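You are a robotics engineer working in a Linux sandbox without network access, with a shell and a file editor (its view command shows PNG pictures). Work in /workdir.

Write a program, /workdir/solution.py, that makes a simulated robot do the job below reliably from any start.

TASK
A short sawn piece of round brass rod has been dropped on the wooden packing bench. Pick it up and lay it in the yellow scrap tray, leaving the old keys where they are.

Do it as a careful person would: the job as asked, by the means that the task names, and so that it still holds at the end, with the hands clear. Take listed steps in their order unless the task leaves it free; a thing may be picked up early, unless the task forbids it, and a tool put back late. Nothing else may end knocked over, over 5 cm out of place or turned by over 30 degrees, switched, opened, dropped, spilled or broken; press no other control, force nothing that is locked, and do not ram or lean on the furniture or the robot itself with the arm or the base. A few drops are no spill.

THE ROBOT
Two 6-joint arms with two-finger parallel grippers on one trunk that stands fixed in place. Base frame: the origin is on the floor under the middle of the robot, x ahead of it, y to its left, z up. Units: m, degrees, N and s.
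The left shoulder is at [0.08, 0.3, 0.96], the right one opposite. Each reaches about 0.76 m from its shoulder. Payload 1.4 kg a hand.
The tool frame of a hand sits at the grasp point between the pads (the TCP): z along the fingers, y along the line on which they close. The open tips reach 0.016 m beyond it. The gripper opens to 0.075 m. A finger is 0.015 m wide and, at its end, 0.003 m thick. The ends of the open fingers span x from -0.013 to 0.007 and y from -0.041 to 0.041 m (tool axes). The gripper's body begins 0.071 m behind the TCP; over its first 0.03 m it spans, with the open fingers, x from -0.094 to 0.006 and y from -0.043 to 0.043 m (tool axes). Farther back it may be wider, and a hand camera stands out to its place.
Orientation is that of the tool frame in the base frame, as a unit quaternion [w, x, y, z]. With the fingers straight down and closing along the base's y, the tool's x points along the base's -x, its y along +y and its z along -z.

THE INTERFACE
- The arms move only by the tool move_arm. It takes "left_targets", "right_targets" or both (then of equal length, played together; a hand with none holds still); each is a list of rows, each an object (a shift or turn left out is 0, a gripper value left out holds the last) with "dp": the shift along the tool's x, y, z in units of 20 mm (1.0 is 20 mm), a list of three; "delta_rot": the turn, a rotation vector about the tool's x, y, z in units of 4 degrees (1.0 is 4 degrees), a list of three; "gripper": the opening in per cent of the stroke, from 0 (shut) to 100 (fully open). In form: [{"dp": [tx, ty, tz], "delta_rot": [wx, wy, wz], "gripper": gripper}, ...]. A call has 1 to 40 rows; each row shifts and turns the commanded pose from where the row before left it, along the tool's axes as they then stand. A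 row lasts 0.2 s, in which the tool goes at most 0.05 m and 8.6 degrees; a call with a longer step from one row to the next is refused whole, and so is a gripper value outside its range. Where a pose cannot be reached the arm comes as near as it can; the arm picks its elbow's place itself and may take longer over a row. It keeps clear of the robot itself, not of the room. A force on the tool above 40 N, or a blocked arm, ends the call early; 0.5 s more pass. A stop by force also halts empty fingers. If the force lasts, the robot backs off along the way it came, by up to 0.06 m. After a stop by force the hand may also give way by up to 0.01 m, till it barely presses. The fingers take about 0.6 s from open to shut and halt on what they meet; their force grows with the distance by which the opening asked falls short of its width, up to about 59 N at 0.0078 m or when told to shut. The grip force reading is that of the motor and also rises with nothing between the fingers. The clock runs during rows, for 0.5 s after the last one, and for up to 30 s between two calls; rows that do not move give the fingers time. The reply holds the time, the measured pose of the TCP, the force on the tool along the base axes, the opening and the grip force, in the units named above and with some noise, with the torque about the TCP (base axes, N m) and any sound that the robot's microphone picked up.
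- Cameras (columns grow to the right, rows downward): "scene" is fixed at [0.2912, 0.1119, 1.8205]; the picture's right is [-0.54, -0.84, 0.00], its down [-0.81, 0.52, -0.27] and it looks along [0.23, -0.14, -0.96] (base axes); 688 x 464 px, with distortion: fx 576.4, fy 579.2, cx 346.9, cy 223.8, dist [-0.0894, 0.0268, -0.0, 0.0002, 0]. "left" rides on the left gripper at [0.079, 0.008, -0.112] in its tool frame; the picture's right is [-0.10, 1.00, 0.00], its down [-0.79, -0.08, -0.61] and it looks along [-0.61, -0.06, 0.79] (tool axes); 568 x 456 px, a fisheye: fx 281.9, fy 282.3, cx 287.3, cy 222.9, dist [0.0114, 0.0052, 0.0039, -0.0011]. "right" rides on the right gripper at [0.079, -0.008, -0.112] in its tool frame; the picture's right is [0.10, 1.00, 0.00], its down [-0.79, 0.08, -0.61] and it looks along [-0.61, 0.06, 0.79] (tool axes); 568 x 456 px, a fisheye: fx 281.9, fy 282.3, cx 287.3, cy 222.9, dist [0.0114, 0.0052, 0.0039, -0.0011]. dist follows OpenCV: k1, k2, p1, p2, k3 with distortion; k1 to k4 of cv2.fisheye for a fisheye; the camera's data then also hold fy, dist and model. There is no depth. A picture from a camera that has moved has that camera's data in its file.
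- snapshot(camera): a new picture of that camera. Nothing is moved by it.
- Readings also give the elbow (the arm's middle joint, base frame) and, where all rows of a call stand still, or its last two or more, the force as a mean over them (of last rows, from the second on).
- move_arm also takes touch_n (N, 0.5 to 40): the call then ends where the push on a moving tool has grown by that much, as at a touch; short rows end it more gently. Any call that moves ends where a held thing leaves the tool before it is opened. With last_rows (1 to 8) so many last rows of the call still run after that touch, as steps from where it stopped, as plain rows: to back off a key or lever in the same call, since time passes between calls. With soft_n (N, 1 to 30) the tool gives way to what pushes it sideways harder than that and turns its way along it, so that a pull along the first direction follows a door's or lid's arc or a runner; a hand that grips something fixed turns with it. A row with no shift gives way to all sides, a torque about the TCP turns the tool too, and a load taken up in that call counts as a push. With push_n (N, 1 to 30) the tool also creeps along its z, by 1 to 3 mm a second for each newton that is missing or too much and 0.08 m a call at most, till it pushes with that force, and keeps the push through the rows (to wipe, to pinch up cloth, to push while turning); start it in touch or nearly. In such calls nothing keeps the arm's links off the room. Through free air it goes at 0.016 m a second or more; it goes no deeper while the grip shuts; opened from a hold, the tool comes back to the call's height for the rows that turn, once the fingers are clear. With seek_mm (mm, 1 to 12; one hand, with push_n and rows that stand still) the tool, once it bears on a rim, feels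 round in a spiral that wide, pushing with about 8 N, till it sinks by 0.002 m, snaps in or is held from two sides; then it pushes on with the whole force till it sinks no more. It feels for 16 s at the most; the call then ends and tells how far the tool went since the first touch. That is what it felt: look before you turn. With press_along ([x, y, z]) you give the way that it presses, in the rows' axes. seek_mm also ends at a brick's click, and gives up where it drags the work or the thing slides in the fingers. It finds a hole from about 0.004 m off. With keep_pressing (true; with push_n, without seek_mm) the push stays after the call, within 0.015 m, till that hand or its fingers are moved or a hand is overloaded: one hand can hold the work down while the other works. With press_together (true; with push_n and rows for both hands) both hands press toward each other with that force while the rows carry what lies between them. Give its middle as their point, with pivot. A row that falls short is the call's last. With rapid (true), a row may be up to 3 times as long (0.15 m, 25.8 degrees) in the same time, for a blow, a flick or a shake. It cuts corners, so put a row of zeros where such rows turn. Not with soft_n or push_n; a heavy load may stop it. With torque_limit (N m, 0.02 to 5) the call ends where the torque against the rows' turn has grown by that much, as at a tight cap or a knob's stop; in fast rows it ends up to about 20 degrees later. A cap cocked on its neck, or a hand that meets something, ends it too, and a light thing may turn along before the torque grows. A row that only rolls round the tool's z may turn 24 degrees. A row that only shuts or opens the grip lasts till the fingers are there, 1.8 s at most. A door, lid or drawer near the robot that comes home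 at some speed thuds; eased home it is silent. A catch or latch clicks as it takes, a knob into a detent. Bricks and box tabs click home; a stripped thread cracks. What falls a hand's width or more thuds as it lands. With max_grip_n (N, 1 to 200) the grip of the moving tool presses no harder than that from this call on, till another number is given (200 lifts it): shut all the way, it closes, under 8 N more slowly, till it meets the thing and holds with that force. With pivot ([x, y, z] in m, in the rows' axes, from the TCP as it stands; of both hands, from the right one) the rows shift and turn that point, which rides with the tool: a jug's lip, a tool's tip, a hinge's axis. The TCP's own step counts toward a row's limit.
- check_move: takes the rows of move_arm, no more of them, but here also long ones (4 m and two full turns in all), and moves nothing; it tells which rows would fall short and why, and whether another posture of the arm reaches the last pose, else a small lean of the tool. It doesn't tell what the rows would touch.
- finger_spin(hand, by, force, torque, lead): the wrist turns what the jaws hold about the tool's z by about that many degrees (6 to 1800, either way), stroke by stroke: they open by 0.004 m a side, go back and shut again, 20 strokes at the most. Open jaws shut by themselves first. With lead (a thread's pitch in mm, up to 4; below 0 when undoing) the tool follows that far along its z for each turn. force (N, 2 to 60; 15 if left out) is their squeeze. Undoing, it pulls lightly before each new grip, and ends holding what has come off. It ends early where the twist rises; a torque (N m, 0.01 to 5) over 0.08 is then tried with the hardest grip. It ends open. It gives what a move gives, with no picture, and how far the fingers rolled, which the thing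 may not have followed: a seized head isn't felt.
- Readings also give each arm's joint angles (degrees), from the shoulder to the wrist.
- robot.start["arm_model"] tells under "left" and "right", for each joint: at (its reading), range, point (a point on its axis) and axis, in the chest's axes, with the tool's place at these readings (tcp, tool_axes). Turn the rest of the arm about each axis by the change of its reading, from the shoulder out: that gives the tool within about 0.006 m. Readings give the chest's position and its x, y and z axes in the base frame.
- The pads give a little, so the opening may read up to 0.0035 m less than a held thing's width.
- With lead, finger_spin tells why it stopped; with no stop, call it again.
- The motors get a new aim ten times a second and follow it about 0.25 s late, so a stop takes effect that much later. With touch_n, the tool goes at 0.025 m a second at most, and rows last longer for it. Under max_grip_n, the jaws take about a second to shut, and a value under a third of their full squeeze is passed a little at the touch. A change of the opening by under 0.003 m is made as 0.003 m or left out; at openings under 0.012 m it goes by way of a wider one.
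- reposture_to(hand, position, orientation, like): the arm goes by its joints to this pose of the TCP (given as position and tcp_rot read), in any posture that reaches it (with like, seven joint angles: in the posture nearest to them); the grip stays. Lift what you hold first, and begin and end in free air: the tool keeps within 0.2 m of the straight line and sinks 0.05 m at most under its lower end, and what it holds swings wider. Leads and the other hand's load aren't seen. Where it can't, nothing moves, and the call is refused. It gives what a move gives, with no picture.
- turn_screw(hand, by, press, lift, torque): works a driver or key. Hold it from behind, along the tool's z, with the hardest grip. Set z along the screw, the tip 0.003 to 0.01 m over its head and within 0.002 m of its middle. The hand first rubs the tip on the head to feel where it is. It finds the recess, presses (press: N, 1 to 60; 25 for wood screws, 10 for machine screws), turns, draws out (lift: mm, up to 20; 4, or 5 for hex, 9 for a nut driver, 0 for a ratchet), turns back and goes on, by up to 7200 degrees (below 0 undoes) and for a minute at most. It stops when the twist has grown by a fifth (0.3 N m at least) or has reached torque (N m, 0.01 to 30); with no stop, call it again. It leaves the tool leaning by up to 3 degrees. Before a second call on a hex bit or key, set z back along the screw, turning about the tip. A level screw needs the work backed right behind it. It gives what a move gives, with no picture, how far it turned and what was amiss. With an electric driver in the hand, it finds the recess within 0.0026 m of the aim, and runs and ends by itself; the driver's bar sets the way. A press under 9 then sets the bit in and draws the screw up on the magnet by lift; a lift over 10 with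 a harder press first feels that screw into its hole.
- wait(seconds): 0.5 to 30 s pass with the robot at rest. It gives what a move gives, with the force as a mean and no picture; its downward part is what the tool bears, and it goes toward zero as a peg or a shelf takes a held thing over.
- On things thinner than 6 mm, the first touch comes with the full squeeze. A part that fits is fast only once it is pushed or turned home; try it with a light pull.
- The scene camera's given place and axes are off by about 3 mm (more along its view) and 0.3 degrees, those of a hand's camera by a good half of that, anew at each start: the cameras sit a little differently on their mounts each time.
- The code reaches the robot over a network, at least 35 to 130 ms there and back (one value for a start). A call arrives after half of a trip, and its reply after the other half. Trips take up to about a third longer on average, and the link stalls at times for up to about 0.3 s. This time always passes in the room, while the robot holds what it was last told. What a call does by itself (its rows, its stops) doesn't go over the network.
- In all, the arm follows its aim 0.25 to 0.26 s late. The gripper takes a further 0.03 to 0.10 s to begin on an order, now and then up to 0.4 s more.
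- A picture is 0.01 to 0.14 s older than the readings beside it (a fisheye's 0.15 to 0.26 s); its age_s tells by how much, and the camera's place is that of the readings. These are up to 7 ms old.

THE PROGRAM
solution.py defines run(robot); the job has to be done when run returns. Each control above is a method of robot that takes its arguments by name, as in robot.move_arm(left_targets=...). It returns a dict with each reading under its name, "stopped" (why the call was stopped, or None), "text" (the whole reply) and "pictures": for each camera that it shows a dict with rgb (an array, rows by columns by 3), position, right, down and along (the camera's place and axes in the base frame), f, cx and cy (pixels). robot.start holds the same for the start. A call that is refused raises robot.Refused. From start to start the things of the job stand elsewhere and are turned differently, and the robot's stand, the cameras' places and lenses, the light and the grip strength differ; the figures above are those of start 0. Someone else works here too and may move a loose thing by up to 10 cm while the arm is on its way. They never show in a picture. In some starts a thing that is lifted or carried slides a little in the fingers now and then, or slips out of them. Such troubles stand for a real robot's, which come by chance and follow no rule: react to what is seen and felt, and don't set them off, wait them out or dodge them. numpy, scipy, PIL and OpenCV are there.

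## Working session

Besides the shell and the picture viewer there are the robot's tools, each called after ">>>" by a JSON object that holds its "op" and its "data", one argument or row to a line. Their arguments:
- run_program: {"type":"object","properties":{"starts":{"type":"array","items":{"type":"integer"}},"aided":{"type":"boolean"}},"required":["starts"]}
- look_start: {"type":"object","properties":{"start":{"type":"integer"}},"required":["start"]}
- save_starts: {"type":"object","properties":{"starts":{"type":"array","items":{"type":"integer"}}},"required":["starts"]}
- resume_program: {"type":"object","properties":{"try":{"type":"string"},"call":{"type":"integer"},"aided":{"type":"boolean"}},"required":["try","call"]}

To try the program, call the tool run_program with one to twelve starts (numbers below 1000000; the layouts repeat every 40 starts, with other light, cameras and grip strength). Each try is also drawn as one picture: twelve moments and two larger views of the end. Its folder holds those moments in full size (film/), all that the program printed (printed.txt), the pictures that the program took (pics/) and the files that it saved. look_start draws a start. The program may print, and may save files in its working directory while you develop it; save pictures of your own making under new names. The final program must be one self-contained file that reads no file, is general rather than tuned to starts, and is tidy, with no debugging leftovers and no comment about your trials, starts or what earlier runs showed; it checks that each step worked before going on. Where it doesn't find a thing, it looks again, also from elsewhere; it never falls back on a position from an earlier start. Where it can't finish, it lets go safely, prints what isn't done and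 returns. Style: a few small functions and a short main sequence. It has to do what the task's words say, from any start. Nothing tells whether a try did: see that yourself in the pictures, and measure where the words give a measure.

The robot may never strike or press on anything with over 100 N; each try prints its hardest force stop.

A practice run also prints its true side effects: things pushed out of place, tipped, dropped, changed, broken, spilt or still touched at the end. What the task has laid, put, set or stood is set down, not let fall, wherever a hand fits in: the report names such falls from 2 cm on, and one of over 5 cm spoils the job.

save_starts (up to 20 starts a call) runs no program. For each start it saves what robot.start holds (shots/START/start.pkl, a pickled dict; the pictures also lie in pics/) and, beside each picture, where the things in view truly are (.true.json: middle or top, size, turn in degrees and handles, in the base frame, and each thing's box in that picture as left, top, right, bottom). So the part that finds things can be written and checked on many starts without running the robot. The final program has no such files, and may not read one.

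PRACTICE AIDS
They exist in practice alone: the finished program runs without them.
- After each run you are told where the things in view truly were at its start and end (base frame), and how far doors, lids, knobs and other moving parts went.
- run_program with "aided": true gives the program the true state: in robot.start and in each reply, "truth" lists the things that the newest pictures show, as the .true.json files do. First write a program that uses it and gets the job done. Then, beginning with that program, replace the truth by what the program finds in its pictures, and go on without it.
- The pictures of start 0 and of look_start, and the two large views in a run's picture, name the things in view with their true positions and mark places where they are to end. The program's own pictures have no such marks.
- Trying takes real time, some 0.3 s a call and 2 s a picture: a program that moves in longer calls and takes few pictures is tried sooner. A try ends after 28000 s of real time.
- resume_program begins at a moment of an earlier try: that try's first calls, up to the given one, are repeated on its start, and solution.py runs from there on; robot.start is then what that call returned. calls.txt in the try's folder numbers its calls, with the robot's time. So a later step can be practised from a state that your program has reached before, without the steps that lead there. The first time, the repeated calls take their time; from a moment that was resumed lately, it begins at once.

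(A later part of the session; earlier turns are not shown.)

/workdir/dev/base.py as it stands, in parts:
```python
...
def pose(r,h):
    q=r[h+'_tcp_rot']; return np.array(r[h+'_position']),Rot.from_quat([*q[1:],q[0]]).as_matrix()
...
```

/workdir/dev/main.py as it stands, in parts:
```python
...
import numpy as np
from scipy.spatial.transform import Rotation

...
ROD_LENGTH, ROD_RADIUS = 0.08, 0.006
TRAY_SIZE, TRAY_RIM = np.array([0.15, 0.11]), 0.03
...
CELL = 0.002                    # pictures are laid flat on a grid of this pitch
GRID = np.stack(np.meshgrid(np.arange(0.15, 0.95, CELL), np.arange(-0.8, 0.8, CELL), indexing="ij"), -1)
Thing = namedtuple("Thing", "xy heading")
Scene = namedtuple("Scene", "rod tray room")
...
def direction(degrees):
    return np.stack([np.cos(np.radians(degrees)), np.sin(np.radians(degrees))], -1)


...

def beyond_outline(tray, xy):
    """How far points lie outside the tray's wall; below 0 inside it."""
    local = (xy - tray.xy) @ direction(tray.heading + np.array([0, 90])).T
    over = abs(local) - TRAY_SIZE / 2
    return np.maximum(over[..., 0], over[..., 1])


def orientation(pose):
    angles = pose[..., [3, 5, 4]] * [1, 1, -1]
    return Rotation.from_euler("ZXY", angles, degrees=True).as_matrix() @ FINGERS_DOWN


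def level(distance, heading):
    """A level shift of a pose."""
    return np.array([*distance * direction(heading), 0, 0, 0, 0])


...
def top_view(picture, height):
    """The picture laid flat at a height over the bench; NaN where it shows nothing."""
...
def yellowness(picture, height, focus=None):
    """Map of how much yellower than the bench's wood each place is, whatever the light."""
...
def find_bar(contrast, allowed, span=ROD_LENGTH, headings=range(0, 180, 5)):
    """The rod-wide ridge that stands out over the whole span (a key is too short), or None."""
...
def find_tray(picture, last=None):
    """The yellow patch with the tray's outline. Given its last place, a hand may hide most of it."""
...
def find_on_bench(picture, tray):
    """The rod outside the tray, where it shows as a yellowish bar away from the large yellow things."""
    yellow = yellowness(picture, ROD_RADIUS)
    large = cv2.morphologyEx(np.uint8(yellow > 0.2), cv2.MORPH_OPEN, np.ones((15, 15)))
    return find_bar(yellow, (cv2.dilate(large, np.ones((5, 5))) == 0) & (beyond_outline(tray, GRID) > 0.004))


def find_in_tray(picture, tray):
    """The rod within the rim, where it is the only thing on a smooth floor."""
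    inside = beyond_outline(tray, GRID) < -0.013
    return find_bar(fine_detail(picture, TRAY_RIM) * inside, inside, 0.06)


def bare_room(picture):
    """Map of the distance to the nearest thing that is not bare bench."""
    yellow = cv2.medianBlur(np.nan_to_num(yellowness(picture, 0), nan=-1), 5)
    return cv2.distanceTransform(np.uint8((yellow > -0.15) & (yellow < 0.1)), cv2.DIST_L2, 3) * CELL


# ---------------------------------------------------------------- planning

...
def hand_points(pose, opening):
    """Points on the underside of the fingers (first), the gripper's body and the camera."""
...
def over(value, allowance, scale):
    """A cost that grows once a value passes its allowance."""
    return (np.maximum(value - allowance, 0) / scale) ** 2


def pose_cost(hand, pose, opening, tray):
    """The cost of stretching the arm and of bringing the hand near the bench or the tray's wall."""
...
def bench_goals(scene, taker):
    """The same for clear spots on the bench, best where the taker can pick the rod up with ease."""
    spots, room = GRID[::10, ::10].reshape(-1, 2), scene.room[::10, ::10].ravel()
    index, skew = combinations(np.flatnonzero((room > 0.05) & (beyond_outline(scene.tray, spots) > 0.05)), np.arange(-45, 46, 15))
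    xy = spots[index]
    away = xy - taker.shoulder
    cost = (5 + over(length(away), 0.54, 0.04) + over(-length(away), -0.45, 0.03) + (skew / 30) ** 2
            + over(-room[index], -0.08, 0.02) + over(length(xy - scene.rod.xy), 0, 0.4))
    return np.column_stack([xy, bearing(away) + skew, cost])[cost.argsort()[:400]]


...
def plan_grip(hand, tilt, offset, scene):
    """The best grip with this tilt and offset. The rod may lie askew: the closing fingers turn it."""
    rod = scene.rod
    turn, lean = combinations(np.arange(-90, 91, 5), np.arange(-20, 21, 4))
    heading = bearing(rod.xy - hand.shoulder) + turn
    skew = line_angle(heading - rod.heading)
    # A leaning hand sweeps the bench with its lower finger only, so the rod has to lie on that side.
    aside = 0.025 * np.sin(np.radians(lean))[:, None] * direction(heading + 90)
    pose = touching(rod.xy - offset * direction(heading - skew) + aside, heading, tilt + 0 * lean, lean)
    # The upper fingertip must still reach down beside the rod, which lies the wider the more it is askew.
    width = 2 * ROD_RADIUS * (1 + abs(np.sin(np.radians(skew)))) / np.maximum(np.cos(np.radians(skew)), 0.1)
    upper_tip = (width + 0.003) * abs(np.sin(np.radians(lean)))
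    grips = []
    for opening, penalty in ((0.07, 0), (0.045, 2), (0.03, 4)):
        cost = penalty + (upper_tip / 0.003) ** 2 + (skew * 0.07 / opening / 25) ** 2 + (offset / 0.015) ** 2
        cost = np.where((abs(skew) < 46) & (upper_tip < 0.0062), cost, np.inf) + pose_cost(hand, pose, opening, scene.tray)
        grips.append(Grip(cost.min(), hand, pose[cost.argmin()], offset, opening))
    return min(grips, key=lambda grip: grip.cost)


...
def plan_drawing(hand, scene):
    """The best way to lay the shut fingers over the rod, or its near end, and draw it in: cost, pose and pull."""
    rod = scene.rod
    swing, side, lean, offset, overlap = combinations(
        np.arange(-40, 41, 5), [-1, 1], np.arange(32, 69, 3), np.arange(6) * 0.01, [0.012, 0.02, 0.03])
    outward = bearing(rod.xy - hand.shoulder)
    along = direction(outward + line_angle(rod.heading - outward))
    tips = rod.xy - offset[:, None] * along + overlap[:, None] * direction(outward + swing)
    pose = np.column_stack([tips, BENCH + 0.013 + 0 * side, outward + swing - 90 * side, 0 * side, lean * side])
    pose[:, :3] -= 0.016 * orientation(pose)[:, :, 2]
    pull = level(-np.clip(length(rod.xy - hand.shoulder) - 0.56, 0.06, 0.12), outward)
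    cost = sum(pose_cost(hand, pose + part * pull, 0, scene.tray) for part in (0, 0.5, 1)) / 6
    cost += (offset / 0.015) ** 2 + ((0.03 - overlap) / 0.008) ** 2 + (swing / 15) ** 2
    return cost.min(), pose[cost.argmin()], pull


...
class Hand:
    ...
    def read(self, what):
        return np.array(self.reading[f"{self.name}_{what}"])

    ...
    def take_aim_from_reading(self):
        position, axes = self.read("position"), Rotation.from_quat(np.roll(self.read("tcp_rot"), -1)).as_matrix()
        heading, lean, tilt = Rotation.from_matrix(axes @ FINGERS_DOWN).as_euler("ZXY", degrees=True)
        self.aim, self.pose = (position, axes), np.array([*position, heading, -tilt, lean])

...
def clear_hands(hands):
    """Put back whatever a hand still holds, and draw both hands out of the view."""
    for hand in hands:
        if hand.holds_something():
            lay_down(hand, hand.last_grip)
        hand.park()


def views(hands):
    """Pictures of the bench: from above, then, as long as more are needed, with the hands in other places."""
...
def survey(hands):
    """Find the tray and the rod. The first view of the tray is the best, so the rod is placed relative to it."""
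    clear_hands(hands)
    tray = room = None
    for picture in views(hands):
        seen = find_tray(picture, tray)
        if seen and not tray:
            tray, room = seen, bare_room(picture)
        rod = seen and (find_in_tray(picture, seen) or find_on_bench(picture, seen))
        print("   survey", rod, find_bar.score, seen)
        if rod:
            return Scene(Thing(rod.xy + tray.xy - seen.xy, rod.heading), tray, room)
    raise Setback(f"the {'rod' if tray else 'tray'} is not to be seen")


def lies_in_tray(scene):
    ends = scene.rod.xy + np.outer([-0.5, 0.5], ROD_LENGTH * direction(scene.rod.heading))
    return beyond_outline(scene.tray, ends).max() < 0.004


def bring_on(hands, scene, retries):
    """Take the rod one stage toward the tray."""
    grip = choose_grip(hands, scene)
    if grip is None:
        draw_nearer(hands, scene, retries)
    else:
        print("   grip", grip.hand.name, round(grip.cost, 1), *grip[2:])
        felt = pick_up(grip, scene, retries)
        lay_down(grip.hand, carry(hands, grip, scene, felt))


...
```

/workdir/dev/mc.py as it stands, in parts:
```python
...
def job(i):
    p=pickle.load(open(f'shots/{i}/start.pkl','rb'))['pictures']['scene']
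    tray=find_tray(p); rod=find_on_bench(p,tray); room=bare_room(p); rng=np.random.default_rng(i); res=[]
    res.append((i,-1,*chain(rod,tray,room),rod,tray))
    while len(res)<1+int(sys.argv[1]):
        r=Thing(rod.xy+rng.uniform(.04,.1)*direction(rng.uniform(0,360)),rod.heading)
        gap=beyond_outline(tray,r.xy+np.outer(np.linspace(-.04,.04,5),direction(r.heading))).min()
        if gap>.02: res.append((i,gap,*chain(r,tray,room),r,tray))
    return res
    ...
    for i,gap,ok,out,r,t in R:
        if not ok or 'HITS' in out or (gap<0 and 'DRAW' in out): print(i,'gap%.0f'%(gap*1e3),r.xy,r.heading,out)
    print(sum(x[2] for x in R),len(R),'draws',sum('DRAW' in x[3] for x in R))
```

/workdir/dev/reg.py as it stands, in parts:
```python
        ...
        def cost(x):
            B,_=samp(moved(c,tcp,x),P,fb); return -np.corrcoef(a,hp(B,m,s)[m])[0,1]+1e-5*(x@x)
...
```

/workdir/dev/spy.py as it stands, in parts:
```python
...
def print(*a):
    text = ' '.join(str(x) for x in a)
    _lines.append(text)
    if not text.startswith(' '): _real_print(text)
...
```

```bash
cd /workdir && cat > dev/ed.py <<'EOF'
class Ed:
    def __init__(s,f='dev/main.py'): s.f=f; s.s=open(f).read()
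    def rep(s,a,b,n=1):
        assert s.s.count(a)==n,(s.s.count(a),a)
        s.s=s.s.replace(a,b)
    def between(s,a,b,new):
        i=s.s.index(a); j=s.s.index(b,i) if b else len(s.s)
        s.s=s.s[:i]+new+s.s[j:]
    def save(s): open(s.f,'w').write(s.s)
EOF
python3 - <<'EOF'
import sys; sys.path.insert(0,'dev')
from ed import Ed
e=Ed()
e.rep('from scipy.spatial','from scipy.interpolate import RegularGridInterpolator\nfrom scipy.spatial')
e.between('def beyond_outline','def orientation','''def beyond_outline(thing, xy, size=TRAY_SIZE):
    """How far points lie outside a thing's oblong outline; below 0 inside it."""
    local = (xy - thing.xy) @ direction(thing.heading + np.array([0, 90])).T
    beyond = abs(local) - np.divide(size, 2)
    return np.maximum(beyond[..., 0], beyond[..., 1])


def ends(rod):
    return rod.xy + np.outer([-0.5, 0.5], ROD_LENGTH * direction(rod.heading))


''')
e.rep('return np.array([*distance * direction(heading), 0, 0, 0, 0])','return distance * direction(heading) @ np.eye(2, 6)')
e.between('def bare_room','# ---------------------------------------------------------------- planning','''def bare_room(picture, rod):
    """A function that gives the distance from points to the nearest key or other thing, the rod apart."""
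    yellow = cv2.medianBlur(np.nan_to_num(yellowness(picture, 0), nan=-1), 5)
    bare = (yellow > -0.15) & (yellow < 0.1) | (beyond_outline(rod, GRID, (ROD_LENGTH, 2 * ROD_RADIUS)) < 0.012)
    distance = cv2.distanceTransform(np.uint8(bare), cv2.DIST_L2, 3) * np.float64(CELL)
    return RegularGridInterpolator((GRID[:, 0, 0], GRID[0, :, 1]), distance, bounds_error=False, fill_value=0)


''')
e.rep('''    spots, room = GRID[::10, ::10].reshape(-1, 2), scene.room[::10, ::10].ravel()
''','''    spots = GRID[::10, ::10].reshape(-1, 2)
    room = scene.room(spots)
''')
e.rep('''        cost = np.where((abs(skew) < 46) & (upper_tip < 0.0062), cost, np.inf) + pose_cost(hand, pose, opening, scene.tray)
''','''        cost += over(-scene.room(hand_points(pose, opening)[:, :2, :2]).min(1), -0.016, 0.006)
        cost += pose_cost(hand, pose, opening, scene.tray)
        cost[(abs(skew) > 46) | (upper_tip > 0.0062)] = np.inf
''')
e.rep('''0.06, 0.12), outward)''','''0.06, 0.12), outward + swing)''')
e.rep('''    cost = sum(pose_cost(hand, pose + part * pull, 0, scene.tray) for part in (0, 0.5, 1)) / 6
    cost += (offset / 0.015) ** 2 + ((0.03 - overlap) / 0.008) ** 2 + (swing / 15) ** 2
    return cost.min(), pose[cost.argmin()], pull
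''','''    cost = (offset / 0.015) ** 2 + ((0.03 - overlap) / 0.008) ** 2 + (swing / 15) ** 2
    for part in (0, 0.5, 1):
        cost += pose_cost(hand, pose + part * pull, 0, scene.tray) / 6
        cost += over(-scene.room(ends(rod) + part * pull[:, None, :2]).min(1), -0.025, 0.008)
    return cost.min(), pose[cost.argmin()], pull[cost.argmin()]
''')
e.rep('''    tray = room = None
''','''    tray = None
''')
e.rep('tray, room = seen, bare_room(picture)','tray, overview = seen, picture')
e.rep('''            return Scene(Thing(rod.xy + tray.xy - seen.xy, rod.heading), tray, room)
''','''            rod = Thing(rod.xy + tray.xy - seen.xy, rod.heading)
            return Scene(rod, tray, bare_room(overview, rod))
''')
e.between('def lies_in_tray','def bring_on','''def lies_in_tray(scene):
    return beyond_outline(scene.tray, ends(scene.rod)).max() < 0.004


''')
e.save()
e=Ed('dev/mc.py'); e.rep('bare_room(p)','bare_room(p,rod)'); e.rep("if not ok or","if gap<0 or not ok or"); e.save()
EOF
cat > dev/t15.py <<'EOF'
import pickle,sys
from main import *
tiles=[]
for i in (5,12,17,39,21,28):
    p=pickle.load(open(f'shots/{i}/start.pkl','rb'))['pictures']['scene']
    tray=find_tray(p); rod=find_on_bench(p,tray); room=bare_room(p,rod)(GRID)
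    v=np.uint8(np.nan_to_num(top_view(p,0))).copy(); v[(room>0)&(room<.005)]=(255,0,0)
    tiles.append(v[100:400])
cv2.imwrite('pics/a.png',np.vstack([np.hstack(tiles[i:i+2]) for i in (0,2,4)])[...,::-1])
EOF
python3 dev/t15.py; OMP_NUM_THREADS=1 python3 dev/mc.py 0 | cut -c1-170
```

```text
0 gap-1000 [0.73  0.084] 135  | DRAW L 1.0 b56 d0.505 tip [30. -3.] | L 0.7 a40 b0 g7 s10 w70 > T 1.9 b15
1 gap-1000 [0.517 0.154] 30  | R 2.3 a40 b8 g0 s10 w70 > T 4.7 b-15
2 gap-1000 [0.592 0.301] 35  | L 0.6 a20 b-8 g0 s0 w70 > T 1.6 b30
3 gap-1000 [0.598 0.003] 125  | R 6.6 a40 b8 g44 s0 w70 > T 1.4 b15
4 gap-1000 [0.516 0.226] 125  | L 0.0 a30 b0 g0 s0 w70 > T 0.0 b0
5 gap-1000 [0.807 0.092] 155  | DRAW L 10.1 b68 d0.506 tip [-10.   3.] | L 9.7 a45 b20 g-4 s20 w70 > [ 0.56 -0.08] 15.4 b0 | R 0.0 a35 b0 g0 s0 w70 > T 6.9 b-30
6 gap-1000 [0.534 0.036] 135  | R 2.1 a40 b4 g30 s0 w70 > T 0.1 b0
7 gap-1000 [0.696 0.158] 155  | L 3.4 a45 b0 g2 s20 w70 > T 5.0 b0
8 gap-1000 [0.626 0.108] 10  | L 3.3 a35 b0 g-38 s0 w70 > T 2.4 b30
9 gap-1000 [0.674 0.088] 70  | DRAW L 0.1 b-47 d0.491 tip [30. -3.] | L 4.9 a35 b-16 g-23 s0 w70 > T 2.4 b-30
10 gap-1000 [0.594 0.174] 10  | L 0.0 a30 b0 g1 s0 w70 > [0.52 0.02] 6.3 b-15 | R 0.0 a30 b0 g0 s0 w70 > T 0.0 b0
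11 gap-1000 [0.527 0.109] 145  | L 0.0 a20 b0 g-2 s0 w70 > [0.5  0.02] 5.4 b-15 | R 0.0 a30 b0 g0 s0 w70 > T 0.0 b0
12 gap-1000 [0.64  0.183] 160  | L 0.0 a35 b0 g-1 s0 w70 > T 0.2 b15
13 gap-1000 [0.745 0.159] 10  | DRAW L 0.9 b56 d0.500 tip [30. -3.] | L 0.2 a40 b0 g-5 s0 w70 > [0.54 0.04] 10.3 b0 | R 0.1 a40 b0 g0 s0 w70 > T 0.8 b15
14 gap-1000 [0.614 0.212] 25  | L 0.0 a35 b0 g1 s0 w70 > T 8.6 b45
15 gap-1000 [0.647 0.22 ] 120  | L 1.4 a35 b8 g7 s10 w70 > T 9.0 b45
16 gap-1000 [0.492 0.072] 170  | R 0.2 a35 b4 g5 s0 w70 > T 0.2 b15
17 gap-1000 [0.693 0.185] 100  | L 6.6 a45 b4 g44 s0 w70 > T 1.7 b0
18 gap-1000 [0.656 0.113] 20  | L 2.8 a35 b-16 g-2 s10 w70 > T 9.4 b45
19 gap-1000 [0.522 0.084] 90  | R 0.9 a40 b-4 g-10 s10 w70 > T 2.7 b-15
20 gap-1000 [0.487 0.157] 55  | L 0.3 a20 b0 g11 s0 w70 > T 0.3 b15
21 gap-1000 [0.466 0.6  ] 85  | L 0.0 a20 b0 g1 s0 w70 > T 0.0 b0
22 gap-1000 [0.498 0.077] 110  | R 2.0 a35 b-8 g-19 s10 w70 > T 0.1 b0
23 gap-1000 [0.641 0.294] 100  | L 2.8 a35 b12 g19 s0 w70 > T 2.5 b30
24 gap-1000 [0.579 0.244] 120  | L 0.0 a35 b0 g-1 s0 w70 > T 8.0 b-30
25 gap-1000 [0.636 0.133] 160  | L 0.4 a35 b0 g-1 s10 w70 > T 7.0 b30
26 gap-1000 [0.518 0.264] 25  | L 0.0 a10 b0 g0 s0 w70 > [0.51 0.02] 6.8 b-15 | R 0.0 a35 b0 g0 s0 w70 > T 0.1 b0
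27 gap-1000 [ 0.67  -0.012] 45  | DRAW L 0.4 b-53 d0.500 tip [30.  0.] | R 2.4 a40 b0 g-18 s0 w70 > T 0.2 b0
28 gap-1000 [0.674 0.22 ] 145  | L 0.6 a40 b0 g7 s10 w70 > T 1.1 b15
29 gap-1000 [0.697 0.047] 35  | DRAW L 0.4 b-53 d0.500 tip [30.  0.] | R 5.0 a45 b0 g0 s20 w70 > T 3.2 b0
30 gap-1000 [0.694 0.133] 20  | L 4.6 a40 b-20 g0 s10 w70 > T 5.2 b-30
31 gap-1000 [0.647 0.078] 75  | L 7.3 a45 b4 g44 s0 w70 > [ 0.56 -0.  ] 9.6 b0 | R 0.0 a35 b0 g0 s0 w70 > T 0.3 b-15
32 gap-1000 [0.51 0.18] 130  | L 0.0 a35 b0 g0 s0 w70 > T 0.3 b-15
33 gap-1000 [0.682 0.19 ] 5  | L 0.8 a40 b-4 g-5 s10 w70 > T 5.2 b-30
34 gap-1000 [0.572 0.273] 125  | L 0.0 a35 b0 g2 s0 w70 > T 0.0 b0
35 gap-1000 [0.546 0.112] 165  | R 4.5 a40 b12 g20 s10 w70 > T 2.6 b15
36 gap-1000 [0.602 0.135] 50  | L 1.4 a30 b-12 g-6 s0 w70 > T 8.9 b45
37 gap-1000 [0.631 0.107] 55  | L 2.9 a40 b-8 g-28 s0 w70 > [ 0.52 -0.  ] 15.3 b0 | R 1.8 a35 b0 g0 s20 w70 > T 7.6 b30
38 gap-1000 [0.636 0.034] 35  | R 3.8 a45 b0 g-4 s10 w70 > T 1.8 b0
39 gap-1000 [0.661 0.055] 50  | L 8.4 a45 b-8 g-42 s0 w70 > [0.5  0.03] 7.7 b0 | R 0.0 a30 b0 g0 s0 w70 > T 0.0 b0
40 40 draws 6
```

View /workdir/pics/a.png

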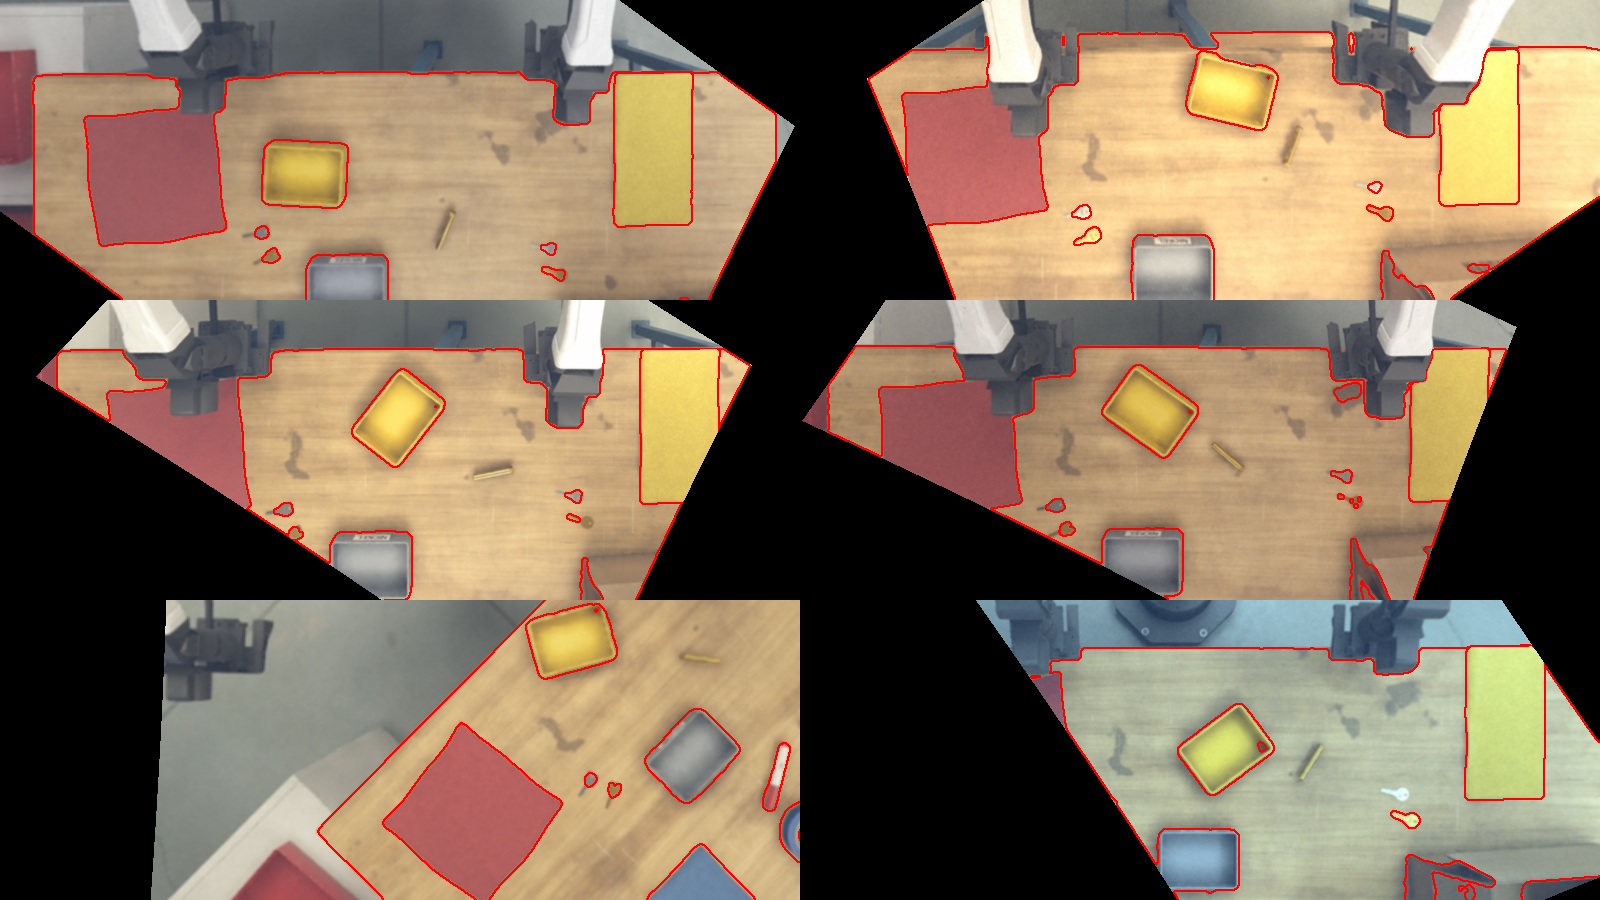

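```bash
cd /workdir && cat > dev/e6.py <<'EOF'


def probe(robot):
    hands = [Hand(robot, "left"), Hand(robot, "right")]
    for h in hands:
        h.reading = robot.last; o = h.outward; h.take_aim_from_reading()
    clear_hands(hands)
    tray = None
    for k, picture in enumerate(views(hands)):
        seen = find_tray(picture, tray); ts = find_tray.score
        tray = tray or seen
        if not seen: print(' probe', k, 'no tray'); continue
        a = find_in_tray(picture, seen); sa = find_bar.score
        b = find_on_bench(picture, seen); sb = find_bar.score
        f = lambda r: r and '%s %d' % (np.round(r.xy + tray.xy - seen.xy, 3), r.heading)
        print(' probe', k, 'tray', np.round(seen.xy - tray.xy, 3), seen.heading, '%.2f' % ts, '| in', f(a), '%.3f' % sa, '| bench', f(b), '%.3f' % sb)
    return hands
_main = run
def run(robot):
    hands = probe(robot)
    global Hand
    H = Hand
    Hand = lambda robot, name: hands[name == 'right']
    _main(robot)
    Hand = lambda robot, name: hands[name == 'right']
    probe(robot)
EOF
cat dev/main.py dev/e6.py dev/spy.py > solution.py
```

```text
(no output)
```

>>> {"op": "run_program", "data": {
  "starts": [5,21,4,22,24],
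  "aided": true
}}

```text
start 5: the program ran to its end; ended at 208 s after 87 calls; force stops 0; side effects: none; picture: runs/013_start5/film.png
truly, at the start (base frame, m): plug follower middle [0.81, 0.083, 0.886], turned 157.0 degrees; brass scrap tray top [0.692, -0.193, 0.883], turned 87.0 degrees; brass scrap tray middle [0.692, -0.193, 0.895], turned 87.0 degrees; polishing cloth middle [0.65, 0.501, 0.881], its own corners [[0.498, 0.577, 0.881], [0.499, 0.573, 0.883], [0.799, 0.573, 0.883], [0.799, 0.574, 0.881]], 52% lying open; shop rag middle [0.702, -0.501, 0.881], its own corners [[0.55, -0.385, 0.881], [0.583, -0.643, 0.881], [0.844, -0.613, 0.881], [0.812, -0.356, 0.883]], 100% lying open; old key middle [0.82, -0.299, 0.881], turned -76.0 degrees
truly, at the end (base frame, m): plug follower middle [0.716, -0.188, 0.889], turned -106.0 degrees; brass scrap tray top [0.7, -0.19, 0.883], turned 89.0 degrees; polishing cloth middle [0.65, 0.501, 0.881], its own corners [[0.498, 0.577, 0.881], [0.499, 0.573, 0.883], [0.799, 0.573, 0.883], [0.799, 0.574, 0.881]], 52% lying open; brass scrap tray middle [0.7, -0.19, 0.895], turned 89.0 degrees; shop rag middle [0.702, -0.501, 0.881], its own corners [[0.55, -0.385, 0.881], [0.583, -0.643, 0.881], [0.844, -0.613, 0.881], [0.812, -0.356, 0.883]], 100% lying open
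Setback: the rod is no longer where it was.
Done: the rod lies in the yellow tray.

start 21: the program ran to its end; ended at 152 s after 68 calls; force stops 0; side effects: none; picture: runs/013_start21/film.png
truly, at the start (base frame, m): plug follower middle [0.469, 0.593, 0.886], turned -97.0 degrees; brass scrap tray top [0.431, 0.337, 0.883], turned -75.0 degrees; polishing cloth middle [0.035, 0.814, 0.881], its own corners [[-0.127, 0.76, 0.881], [-0.123, 0.757, 0.883], [0.089, 0.97, 0.883], [0.089, 0.971, 0.881]], 52% lying open; brass scrap tray middle [0.431, 0.337, 0.895], turned -75.0 degrees; old key middle [0.357, 0.825, 0.881], turned -55.0 degrees; old key middle [0.379, 0.875, 0.881], turned -63.0 degrees
truly, at the end (base frame, m): plug follower middle [0.427, 0.344, 0.889], turned 128.0 degrees; brass scrap tray top [0.433, 0.338, 0.883], turned -75.0 degrees; polishing cloth middle [0.035, 0.814, 0.881], its own corners [[-0.127, 0.76, 0.881], [-0.123, 0.757, 0.883], [0.089, 0.97, 0.883], [0.089, 0.971, 0.881]], 52% lying open; brass scrap tray middle [0.433, 0.338, 0.895], turned -75.0 degrees; old key middle [0.357, 0.825, 0.881], turned -55.0 degrees; old key middle [0.379, 0.875, 0.881], turned -63.0 degrees
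  return _nanquantile_unchecked(
  return _methods._mean(a, axis=axis, dtype=dtype,
  ret = ret.dtype.type(ret / rcount)
Setback: the left arm was stopped (stopped in row 6 (left hand): the held thing left the tool; the commanded pose is now the measured one).
Done: the rod lies in the yellow tray.

start 4: the program ran to its end; ended at 764 s after 323 calls; force stops 0; side effects: sort gold was pushed out of place; rag red was pushed out of place; picture: runs/013_start4/film.png
truly, at the start (base frame, m): plug follower middle [0.507, 0.232, 0.886], turned -54.0 degrees; brass scrap tray top [0.562, 0.062, 0.883], turned 165.0 degrees; shop rag middle [0.652, -0.401, 0.881], its own corners [[0.5, -0.285, 0.881], [0.533, -0.543, 0.881], [0.794, -0.513, 0.881], [0.762, -0.256, 0.883]], 100% lying open; brass scrap tray middle [0.562, 0.062, 0.895], turned 165.0 degrees; old key middle [0.707, 0.381, 0.881], turned -100.0 degrees; polishing cloth middle [0.6, 0.601, 0.881], its own corners [[0.448, 0.677, 0.881], [0.449, 0.673, 0.883], [0.749, 0.673, 0.883], [0.749, 0.674, 0.881]], 52% lying open; old key middle [0.757, 0.401, 0.881], turned -108.0 degrees; old key middle [0.77, -0.199, 0.881], turned -76.0 degrees; old key middle [0.82, -0.179, 0.881], turned -65.0 degrees
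truly, at the end (base frame, m): plug follower middle [0.566, 0.049, 0.886], turned 30.0 degrees; brass scrap tray top [0.601, -0.482, 0.883], turned 177.0 degrees; brass scrap tray middle [0.601, -0.482, 0.895], turned 177.0 degrees; old key middle [0.707, 0.381, 0.881], turned -100.0 degrees; polishing cloth middle [0.6, 0.601, 0.881], its own corners [[0.448, 0.677, 0.881], [0.449, 0.673, 0.883], [0.749, 0.673, 0.883], [0.749, 0.674, 0.881]], 52% lying open; shop rag middle [0.651, -0.547, 0.891], its own corners [[0.517, -0.533, 0.884], [0.542, -0.647, 0.881], [0.798, -0.584, 0.881], [0.679, -0.445, 0.881]], 46% lying open
Setback: there is no place within reach to lay the rod.
Setback: there is no place within reach to lay the rod.
Setback: there is no place within reach to lay the rod.
Setback: the tray is not to be seen.
Setback: the tray is not to be seen.
Setback: the tray is not to be seen.
Setback: the tray is not to be seen.
Setback: the tray is not to be seen.
Setback: the tray is not to be seen.
Setback: the tray is not to be seen.
Setback: the tray is not to be seen.
Setback: the tray is not to be seen.
Setback: the tray is not to be seen.
Setback: the tray is not to be seen.
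Setback: the tray is not to be seen.
Setback: the tray is not to be seen.
Not done: the rod has not been seen lying in the yellow tray.

start 22: the program ran to its end; ended at 706 s after 297 calls; force stops 0; side effects: sort gold was pushed out of place; picture: runs/013_start22/film.png
truly, at the start (base frame, m): plug follower middle [0.494, 0.076, 0.886], turned -69.0 degrees; brass scrap tray top [0.567, -0.063, 0.883], turned 78.0 degrees; brass scrap tray middle [0.567, -0.063, 0.895], turned 78.0 degrees; shop rag middle [0.652, -0.451, 0.881], its own corners [[0.5, -0.335, 0.881], [0.533, -0.593, 0.881], [0.794, -0.563, 0.881], [0.762, -0.306, 0.883]], 100% lying open; polishing cloth middle [0.6, 0.551, 0.881], its own corners [[0.448, 0.627, 0.881], [0.449, 0.623, 0.883], [0.749, 0.623, 0.883], [0.749, 0.624, 0.881]], 52% lying open; old key middle [0.77, -0.249, 0.881], turned -76.0 degrees; old key middle [0.77, 0.252, 0.881], turned -100.0 degrees; old key middle [0.82, 0.272, 0.881], turned -108.0 degrees; old key middle [0.82, -0.229, 0.881], turned -65.0 degrees
truly, at the end (base frame, m): plug follower middle [0.667, -0.106, 0.889], turned -128.0 degrees; brass scrap tray top [0.654, -0.112, 0.883], turned 56.0 degrees; shop rag middle [0.652, -0.451, 0.881], its own corners [[0.5, -0.335, 0.881], [0.533, -0.593, 0.881], [0.794, -0.563, 0.881], [0.762, -0.306, 0.883]], 100% lying open; polishing cloth middle [0.6, 0.551, 0.881], its own corners [[0.448, 0.627, 0.881], [0.449, 0.623, 0.883], [0.749, 0.623, 0.883], [0.749, 0.624, 0.881]], 52% lying open; brass scrap tray middle [0.654, -0.112, 0.895], turned 56.0 degrees
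Setback: the tray is not to be seen.
Setback: the tray is not to be seen.
Setback: the tray is not to be seen.
Setback: the tray is not to be seen.
Setback: the tray is not to be seen.
Setback: the tray is not to be seen.
Setback: the tray is not to be seen.
Setback: the tray is not to be seen.
Setback: the tray is not to be seen.
Setback: the tray is not to be seen.
Setback: the tray is not to be seen.
Setback: the tray is not to be seen.
Setback: the tray is not to be seen.
Setback: the tray is not to be seen.
Setback: the tray is not to be seen.
Setback: the tray is not to be seen.
Not done: the rod has not been seen lying in the yellow tray.

start 24: the program ran to its end; ended at 709 s after 305 calls; force stops 0; side effects: sort gold was pushed out of place; picture: runs/013_start24/film.png
truly, at the start (base frame, m): plug follower middle [0.586, 0.24, 0.886], turned -63.0 degrees; brass scrap tray top [0.636, -0.063, 0.883], turned 23.0 degrees; shop rag middle [0.652, -0.451, 0.881], its own corners [[0.5, -0.335, 0.881], [0.533, -0.593, 0.881], [0.794, -0.563, 0.881], [0.762, -0.306, 0.883]], 100% lying open; polishing cloth middle [0.6, 0.551, 0.881], its own corners [[0.448, 0.627, 0.881], [0.449, 0.623, 0.883], [0.749, 0.623, 0.883], [0.749, 0.624, 0.881]], 52% lying open; brass scrap tray middle [0.636, -0.063, 0.895], turned 23.0 degrees; old key middle [0.77, -0.249, 0.881], turned -76.0 degrees; old key middle [0.77, 0.38, 0.881], turned -100.0 degrees; old key middle [0.82, -0.229, 0.881], turned -65.0 degrees; old key middle [0.82, 0.4, 0.881], turned -108.0 degrees
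truly, at the end (base frame, m): plug follower middle [0.673, -0.163, 0.889], turned 15.0 degrees; brass scrap tray top [0.689, -0.18, 0.883], turned 27.0 degrees; shop rag middle [0.652, -0.451, 0.881], its own corners [[0.5, -0.335, 0.881], [0.533, -0.593, 0.881], [0.794, -0.563, 0.881], [0.762, -0.306, 0.883]], 100% lying open; polishing cloth middle [0.6, 0.551, 0.881], its own corners [[0.448, 0.627, 0.881], [0.449, 0.623, 0.883], [0.749, 0.623, 0.883], [0.749, 0.624, 0.881]], 52% lying open; brass scrap tray middle [0.689, -0.18, 0.895], turned 27.0 degrees
Setback: the tray is not to be seen.
Setback: the tray is not to be seen.
Setback: the tray is not to be seen.
Setback: the tray is not to be seen.
Setback: the tray is not to be seen.
Setback: the tray is not to be seen.
Setback: the tray is not to be seen.
Setback: the tray is not to be seen.
Setback: the tray is not to be seen.
Setback: the tray is not to be seen.
Setback: the tray is not to be seen.
Setback: the tray is not to be seen.
Setback: the tray is not to be seen.
Setback: the tray is not to be seen.
Setback: the tray is not to be seen.
Not done: the rod has not been seen lying in the yellow tray.
```

```bash
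cd /workdir && for s in 22 24; do echo == $s; cut -c1-200 runs/013_start$s/log.txt | grep -v 'snap' | head -44; done
```

```text
== 22
   2.4 l travel.move            [0.3211, 0.3006, 0.9793] e[ 1. -0. -1.] F[ 4. -0.  1.] w0.0750 g0  ROD [0.494, 0.076, 0.886] y-69.0 t0 TRAY [0.567, -0.063] y78.0
   4.8 r travel.move            [0.3205, -0.3026, 0.9802] e[ 1. -0.  0.] F[3. 1. 2.] w0.0750 g0  ROD [0.494, 0.076, 0.886] y-69.0 t0
 probe 0 tray [0. 0.] 78 0.90 | in None 0.045 | bench [0.498 0.076] 110 0.110
   9.8 l travel.move            [0.398, 0.1787, 1.0518] e[ -1.   1. -28.] F[-5.  2. -3.] w0.0750 g0  ROD [0.494, 0.076, 0.886] y-69.0 t0
  12.6 r travel.move            [0.3991, -0.4252, 1.0508] e[  2.   1. -29.] F[-6.  2. -5.] w0.0750 g0  ROD [0.494, 0.076, 0.886] y-69.0 t0
  15.8 l travel.move            [0.3219, 0.3006, 0.9482] e[  2.  -0. -32.] F[5. 0. 1.] w0.0750 g0  ROD [0.494, 0.076, 0.886] y-69.0 t0
  18.8 r travel.move            [0.3218, -0.3024, 0.9497] e[  2.  -0. -30.] F[ 3. -0.  2.] w0.0750 g0  ROD [0.494, 0.076, 0.886] y-69.0 t0
 probe 1 tray [0. 0.] 78 0.89 | in None 0.045 | bench [0.498 0.076] 110 0.117
 probe 2 tray [0.    0.002] 66 0.14 | in [ 0.584 -0.019] 145 0.124 | bench [0.496 0.073] 115 0.122
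 probe 3 tray [-0.008 -0.016] 75 0.06 | in [ 0.609 -0.057] 80 0.058 | bench None 0.045
  29.8 l travel.move            [0.3959, 0.4244, 1.0507] e[ -2.   0. -29.] F[-7. -3. -6.] w0.0750 g0  ROD [0.494, 0.076, 0.886] y-69.0 t0
  32.7 r travel.move            [0.3973, -0.1803, 1.0518] e[ -2.  -1. -28.] F[-4. -2. -4.] w0.0750 g0  ROD [0.494, 0.076, 0.886] y-69.0 t0
  36.0 l travel.move            [0.3232, 0.302, 0.9485] e[  3.   1. -31.] F[ 4. -0.  1.] w0.0750 g0  ROD [0.494, 0.076, 0.886] y-69.0 t0
  38.9 r travel.move            [0.3217, -0.3004, 0.9495] e[  2.   2. -30.] F[-0.  2.  0.] w0.0750 g0  ROD [0.494, 0.076, 0.886] y-69.0 t0
 probe 4 tray [0. 0.] 78 0.89 | in None 0.045 | bench [0.498 0.076] 110 0.114
 probe 5 no tray
 probe 6 tray [0.03  0.024] 84 0.35 | in [ 0.599 -0.086] 80 0.098 | bench [0.463 0.458] 10 0.049
   survey Thing(xy=array([0.4983, 0.076 ]), heading=110) 0.114773415 Thing(xy=array([ 0.568, -0.062]), heading=78)
   grip right 2.0 [ 0.5036  0.058   0.8981 90.624  35.     -8.    ] 0.01 0.07
  56.1 r travel.move            [0.5003, 0.0522, 0.9278] e[ -0.  -4. -25.] F[4. 2. 1.] w0.0701 g0  ROD [0.494, 0.076, 0.886] y-69.0 t0
   sideways [-0.0038 -0.0001  0.      0.      0.      0.    ] 0.14711528 [ 0.5036  0.058   0.903  90.624  35.     -8.    ]
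  59.7 r pick_up.move           [0.5012, 0.0564, 0.9255] e[  1.  -2. -23.] F[2. 1. 2.] w0.0701 g0  ROD [0.494, 0.076, 0.886] y-69.0 t0
  60.9 r sink.move              [0.5014, 0.0567, 0.9052] e[  2.  -1. -18.] F[5. 3. 6.] w0.0701 g0  ROD [0.494, 0.076, 0.886] y-69.0 t0
  62.8 r sink.move              [0.5011, 0.0555, 0.9028] e[ 1. -2. 20.] F[ 3. -1. 14.] w0.0701 g0  ROD [0.494, 0.076, 0.886] y-69.0 t0
  63.5 r sink.move              [0.5011, 0.0555, 0.9023] e[ 1. -2. 21.] F[ 4. -3. 16.] w0.0701 g0  ROD [0.494, 0.076, 0.886] y-69.0 t0
  67.3 r pick_up.shut           [0.5074, 0.0705, 0.9012] e[ 8. 13. 24.] F[-1. -2. 12.] w0.0118 g53  ROD [0.509, 0.091, 0.888] y-92.0 t7
  70.1 r lift.move              [0.4921, 0.053, 0.9296] e[ -4.  -2. -32.] F[-3. -2. -1.] w0.0118 g53  ROD [0.492, 0.072, 0.912] y-92.0 t6
   lay 0.12574335219219085 [ 0.5711 -0.0806  0.8971 68.     35.      0.    ] felt 0.0030621858260719836 rod [ 0.5749 -0.0713] Thing(xy=array([ 0.568, -0.062]), heading=78)
  72.3 r carry.move             [0.5587, -0.0844, 0.9308] e[ -3.   0. -29.] F[-2.  0. -1.] w0.0118 g53  ROD [0.566, -0.062, 0.914] y-114.0 t6 TRAY [0.619, -0.099] y69.0
   tray Thing(xy=array([ 0.618, -0.096]), heading=66) 0.29792516400249525
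   lay 0.27666972696930453 [  0.6162  -0.1163   0.8987  66.      35.     -15.    ] felt 0.0030621858260719836 rod [ 0.6203 -0.1071] Thing(xy=array([ 0.618, -0.096]), heading=66)
  76.0 r carry.move             [0.6126, -0.114, 0.9307] e[ -4.   2. -31.] F[11.  2.  2.] w0.0118 g53  ROD [0.623, -0.093, 0.911] y-116.0 t11 TRAY [0.649, -0.117] y58.0
   tray Thing(xy=array([ 0.646, -0.112]), heading=57) 0.01610537987081581
   lay 0.4090455690532864 [  0.641   -0.1317   0.8987  57.      35.     -15.    ] felt 0.0030621858260719836 rod [ 0.6465 -0.1233] Thing(xy=array([ 0.646, -0.112]), heading=57)
  79.3 r carry.move             [0.6245, -0.1328, 0.933] e[ -7.   2. -29.] F[-13.  -4.  -3.] w0.0118 g53  ROD [0.64, -0.115, 0.914] y-125.0 t12
   tray Thing(xy=array([ 0.646, -0.112]), heading=57) 0.01253132801502943
  82.7 r lay_down.move          [0.6252, -0.1344, 0.9329] e[ -7.  -0. -29.] F[-7. -2. -3.] w0.0118 g53  ROD [0.64, -0.115, 0.913] y-125.0 t12
  84.0 r sink.move              [0.6454, -0.1289, 0.9092] e[  4.   3. -13.] F[10.  2.  5.] w0.0118 g53  ROD [0.661, -0.109, 0.891] y-125.0 t13
  85.6 r sink.move              [0.6619, -0.1245, 0.9081] e[21.  7. 21.] F[5. 1. 9.] w0.0118 g53  ROD [0.679, -0.104, 0.893] y-125.0 t17 TRAY [0.669, -0.112] y58.0
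   height 0.006299784394220742
  86.6 r let_go.move            [0.6585, -0.1246, 0.9083] e[17.  7.  6.] F[-13.  -4.   1.] w0.0118 g53  ROD [0.676, -0.105, 0.892] y-125.0 t16 TRAY [0.666, -0.113] y58.0
  87.8 r let_go.move            [0.6603, -0.1261, 0.9109] e[19.  6.  9.] F[-7. -2.  3.] w0.0288 g0  ROD [0.674, -0.104, 0.889] y-125.0 t0 TRAY [0.661, -0.11] y58.0
  90.2 r lift.move              [0.626, -0.135, 0.9474] e[ -2.   0. -24.] F[-5. -2. -1.] w0.0290 g0  ROD [0.667, -0.106, 0.889] y-128.0 t0 TRAY [0.654, -0.112] y56.0
  94.3 r travel.move            [0.3214, -0.3021, 0.9477] e[  1.   0. -32.] F[4. 0. 2.] w0.0290 g0  ROD [0.667, -0.106, 0.889] y-128.0 t0
== 24
   2.4 l travel.move            [0.3214, 0.3018, 0.9802] e[1. 0. 0.] F[ 3. -1.  1.] w0.0750 g0  ROD [0.586, 0.24, 0.886] y-63.0 t0 TRAY [0.636, -0.063] y23.0
   4.7 r travel.move            [0.3218, -0.3028, 0.9795] e[ 2. -0. -0.] F[ 5. -0.  2.] w0.0750 g0  ROD [0.586, 0.24, 0.886] y-63.0 t0
 probe 0 tray [0. 0.] 24 0.85 | in None 0.045 | bench [0.579 0.244] 120 0.161
   9.5 l travel.move            [0.3984, 0.1797, 1.0511] e[ -1.   1. -29.] F[-9.  4. -6.] w0.0750 g0  ROD [0.586, 0.24, 0.886] y-63.0 t0
  12.3 r travel.move            [0.3962, -0.4257, 1.0508] e[ -1.   1. -29.] F[-6.  2. -5.] w0.0750 g0  ROD [0.586, 0.24, 0.886] y-63.0 t0
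  15.4 l travel.move            [0.3217, 0.2999, 0.9488] e[  2.  -1. -31.] F[ 3. -0. -0.] w0.0750 g0  ROD [0.586, 0.24, 0.886] y-63.0 t0
  18.4 r travel.move            [0.3226, -0.3031, 0.9482] e[  3.  -1. -32.] F[3. 0. 1.] w0.0750 g0  ROD [0.586, 0.24, 0.886] y-63.0 t0
 probe 1 tray [0. 0.] 24 0.84 | in None 0.045 | bench [0.579 0.243] 120 0.157
 probe 2 tray [0.022 0.002] 24 0.33 | in [ 0.626 -0.057] 145 0.125 | bench None 0.045
 probe 3 tray [-0.008 -0.04 ] 24 0.72 | in None 0.045 | bench None 0.045
  29.0 l travel.move            [0.3973, 0.4232, 1.0504] e[ -0.  -2. -30.] F[-6. -3. -6.] w0.0750 g0  ROD [0.586, 0.24, 0.886] y-63.0 t0
  31.9 r travel.move            [0.3981, -0.1804, 1.0506] e[ -1.  -0. -29.] F[-7. -3. -6.] w0.0750 g0  ROD [0.586, 0.24, 0.886] y-63.0 t0
  35.1 l travel.move            [0.3206, 0.3018, 0.9487] e[  1.   0. -31.] F[-2.  1. -1.] w0.0750 g0  ROD [0.586, 0.24, 0.886] y-63.0 t0
  38.0 r travel.move            [0.3225, -0.301, 0.9496] e[  3.   1. -30.] F[4. 0. 2.] w0.0750 g0  ROD [0.586, 0.24, 0.886] y-63.0 t0
 probe 4 tray [0. 0.] 24 0.84 | in None 0.045 | bench [0.579 0.244] 120 0.155
 probe 5 no tray
 probe 6 tray [-0.01  -0.036] 24 0.55 | in [ 0.679 -0.035] 115 0.063 | bench None 0.045
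   survey Thing(xy=array([0.5793, 0.2428]), heading=120) 0.15711008 Thing(xy=array([ 0.632, -0.058]), heading=24)
   grip left 0.0 [  0.5756   0.2496   0.8971 -61.2894  35.       0.    ] 0 0.07
  53.2 l travel.move            [0.5762, 0.2481, 0.9209] e[  1.  -1. -26.] F[7. 0. 2.] w0.0700 g0  ROD [0.586, 0.24, 0.886] y-63.0 t0
   sideways [0.0087 0.0043 0.     0.     0.     0.    ] 0.06526042 [  0.5756   0.2496   0.8971 -61.2894  35.       0.    ]
  56.7 l pick_up.move           [0.5845, 0.2519, 0.9147] e[  0.  -2. -27.] F[-13.  -2.  -2.] w0.0700 g0  ROD [0.586, 0.24, 0.886] y-63.0 t0
  57.9 l sink.move              [0.5854, 0.2528, 0.8992] e[  1.  -1. -18.] F[8. 1. 6.] w0.0698 g0  ROD [0.586, 0.24, 0.886] y-63.0 t0
  59.6 l sink.move              [0.5854, 0.2521, 0.8964] e[ 1. -2. 19.] F[ 0.  3. 16.] w0.0700 g0  ROD [0.586, 0.24, 0.886] y-63.0 t0
  60.4 l sink.move              [0.5854, 0.2521, 0.8963] e[ 1. -2. 22.] F[ 0.  3. 17.] w0.0700 g0  ROD [0.586, 0.24, 0.886] y-63.0 t0
  63.0 l pick_up.shut           [0.5968, 0.2494, 0.897] e[13. -4. 23.] F[-1.  1. 11.] w0.0112 g60  ROD [0.602, 0.24, 0.887] y-61.0 t2
  65.7 l lift.move              [0.5823, 0.2545, 0.9327] e[ -2.   1. -24.] F[-5.  0.  0.] w0.0112 g60  ROD [0.586, 0.246, 0.92] y-61.0 t5
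   lay 8.031482170321802 [  0.6158  -0.0441   0.8991  14.      35.     -30.    ] felt -0.00012146776308119556 rod [ 0.6158 -0.0441] Thing(xy=array([ 0.632, -0.058]), heading=24)
  69.6 l carry.move             [0.6069, -0.033, 0.9362] e[  1.   5. -23.] F[ 2. -1.  2.] w0.0112 g60  ROD [0.618, -0.032, 0.921] y13.0 t29 TRAY [0.64, -0.084] y18.0
   tray Thing(xy=array([ 0.634, -0.078]), heading=18) 0.6242891667958474
   lay 8.106434164433184 [ 0.5038  0.0353  0.8971 37.0731 35.      0.    ] felt -0.00012146776308119556 rod [0.5038 0.0353] Thing(xy=array([ 0.634, -0.078]), heading=18)
  74.2 l carry.move             [0.4944, 0.0407, 0.9155] e[ -1.   0. -42.] F[ 9. -9.  1.] w0.0112 g60  ROD [0.502, 0.051, 0.902] y37.0 t5
   tray Thing(xy=array([ 0.634, -0.078]), heading=18) 0.7557530403137207
  77.5 l lay_down.move          [0.4943, 0.0407, 0.9164] e[ -1.   0. -41.] F[ 5. -5.  0.] w0.0112 g60  ROD [0.502, 0.051, 0.903] y37.0 t5
  79.1 l sink.move              [0.5085, 0.035, 0.8985] e[  5.  -0. -19.] F[ 5. -6.  5.] w0.0112 g60  ROD [0.517, 0.044, 0.887] y37.0 t0
  80.8 l sink.move              [0.5089, 0.0355, 0.8955] e[ 5.  0. 19.] F[ 2. -4. 15.] w0.0112 g60  ROD [0.517, 0.044, 0.887] y36.0 t1
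  81.6 l sink.move              [0.512, 0.0346, 0.8952] e[ 8. -1. 22.] F[-2. -2. 14.] w0.0112 g60  ROD [0.52, 0.043, 0.887] y36.0 t2
   height -0.0018000000000000238
  82.6 l let_go.move            [0.5119, 0.0347, 0.8959] e[ 8. -1.  7.] F[-9.  6.  6.] w0.0112 g60  ROD [0.52, 0.043, 0.887] y36.0 t2
  83.7 l let_go.move            [0.516, 0.0291, 0.8968] e[12. -6.  8.] F[-6.  2.  7.] w0.0283 g0  ROD [0.52, 0.043, 0.886] y36.0 t0
  86.1 l lift.move              [0.4951, 0.0414, 0.9327] e[ -0.   1. -24.] F[ 2. -2.  2.] w0.0283 g0  ROD [0.52, 0.043, 0.886] y36.0 t0
  89.7 l travel.move            [0.3219, 0.3016, 0.9481] e[  2.   0. -32.] F[ 4. -1.  1.] w0.0283 g0  ROD [0.52, 0.043, 0.886] y36.0 t0
   survey Thing(xy=array([0.5152, 0.0465]), heading=35) 0.1526404 Thing(xy=array([ 0.636, -0.078]), heading=18)
   grip right 0.1 [ 0.508   0.041   0.8968 37.2776 40.      0.    ] 0 0.07
```

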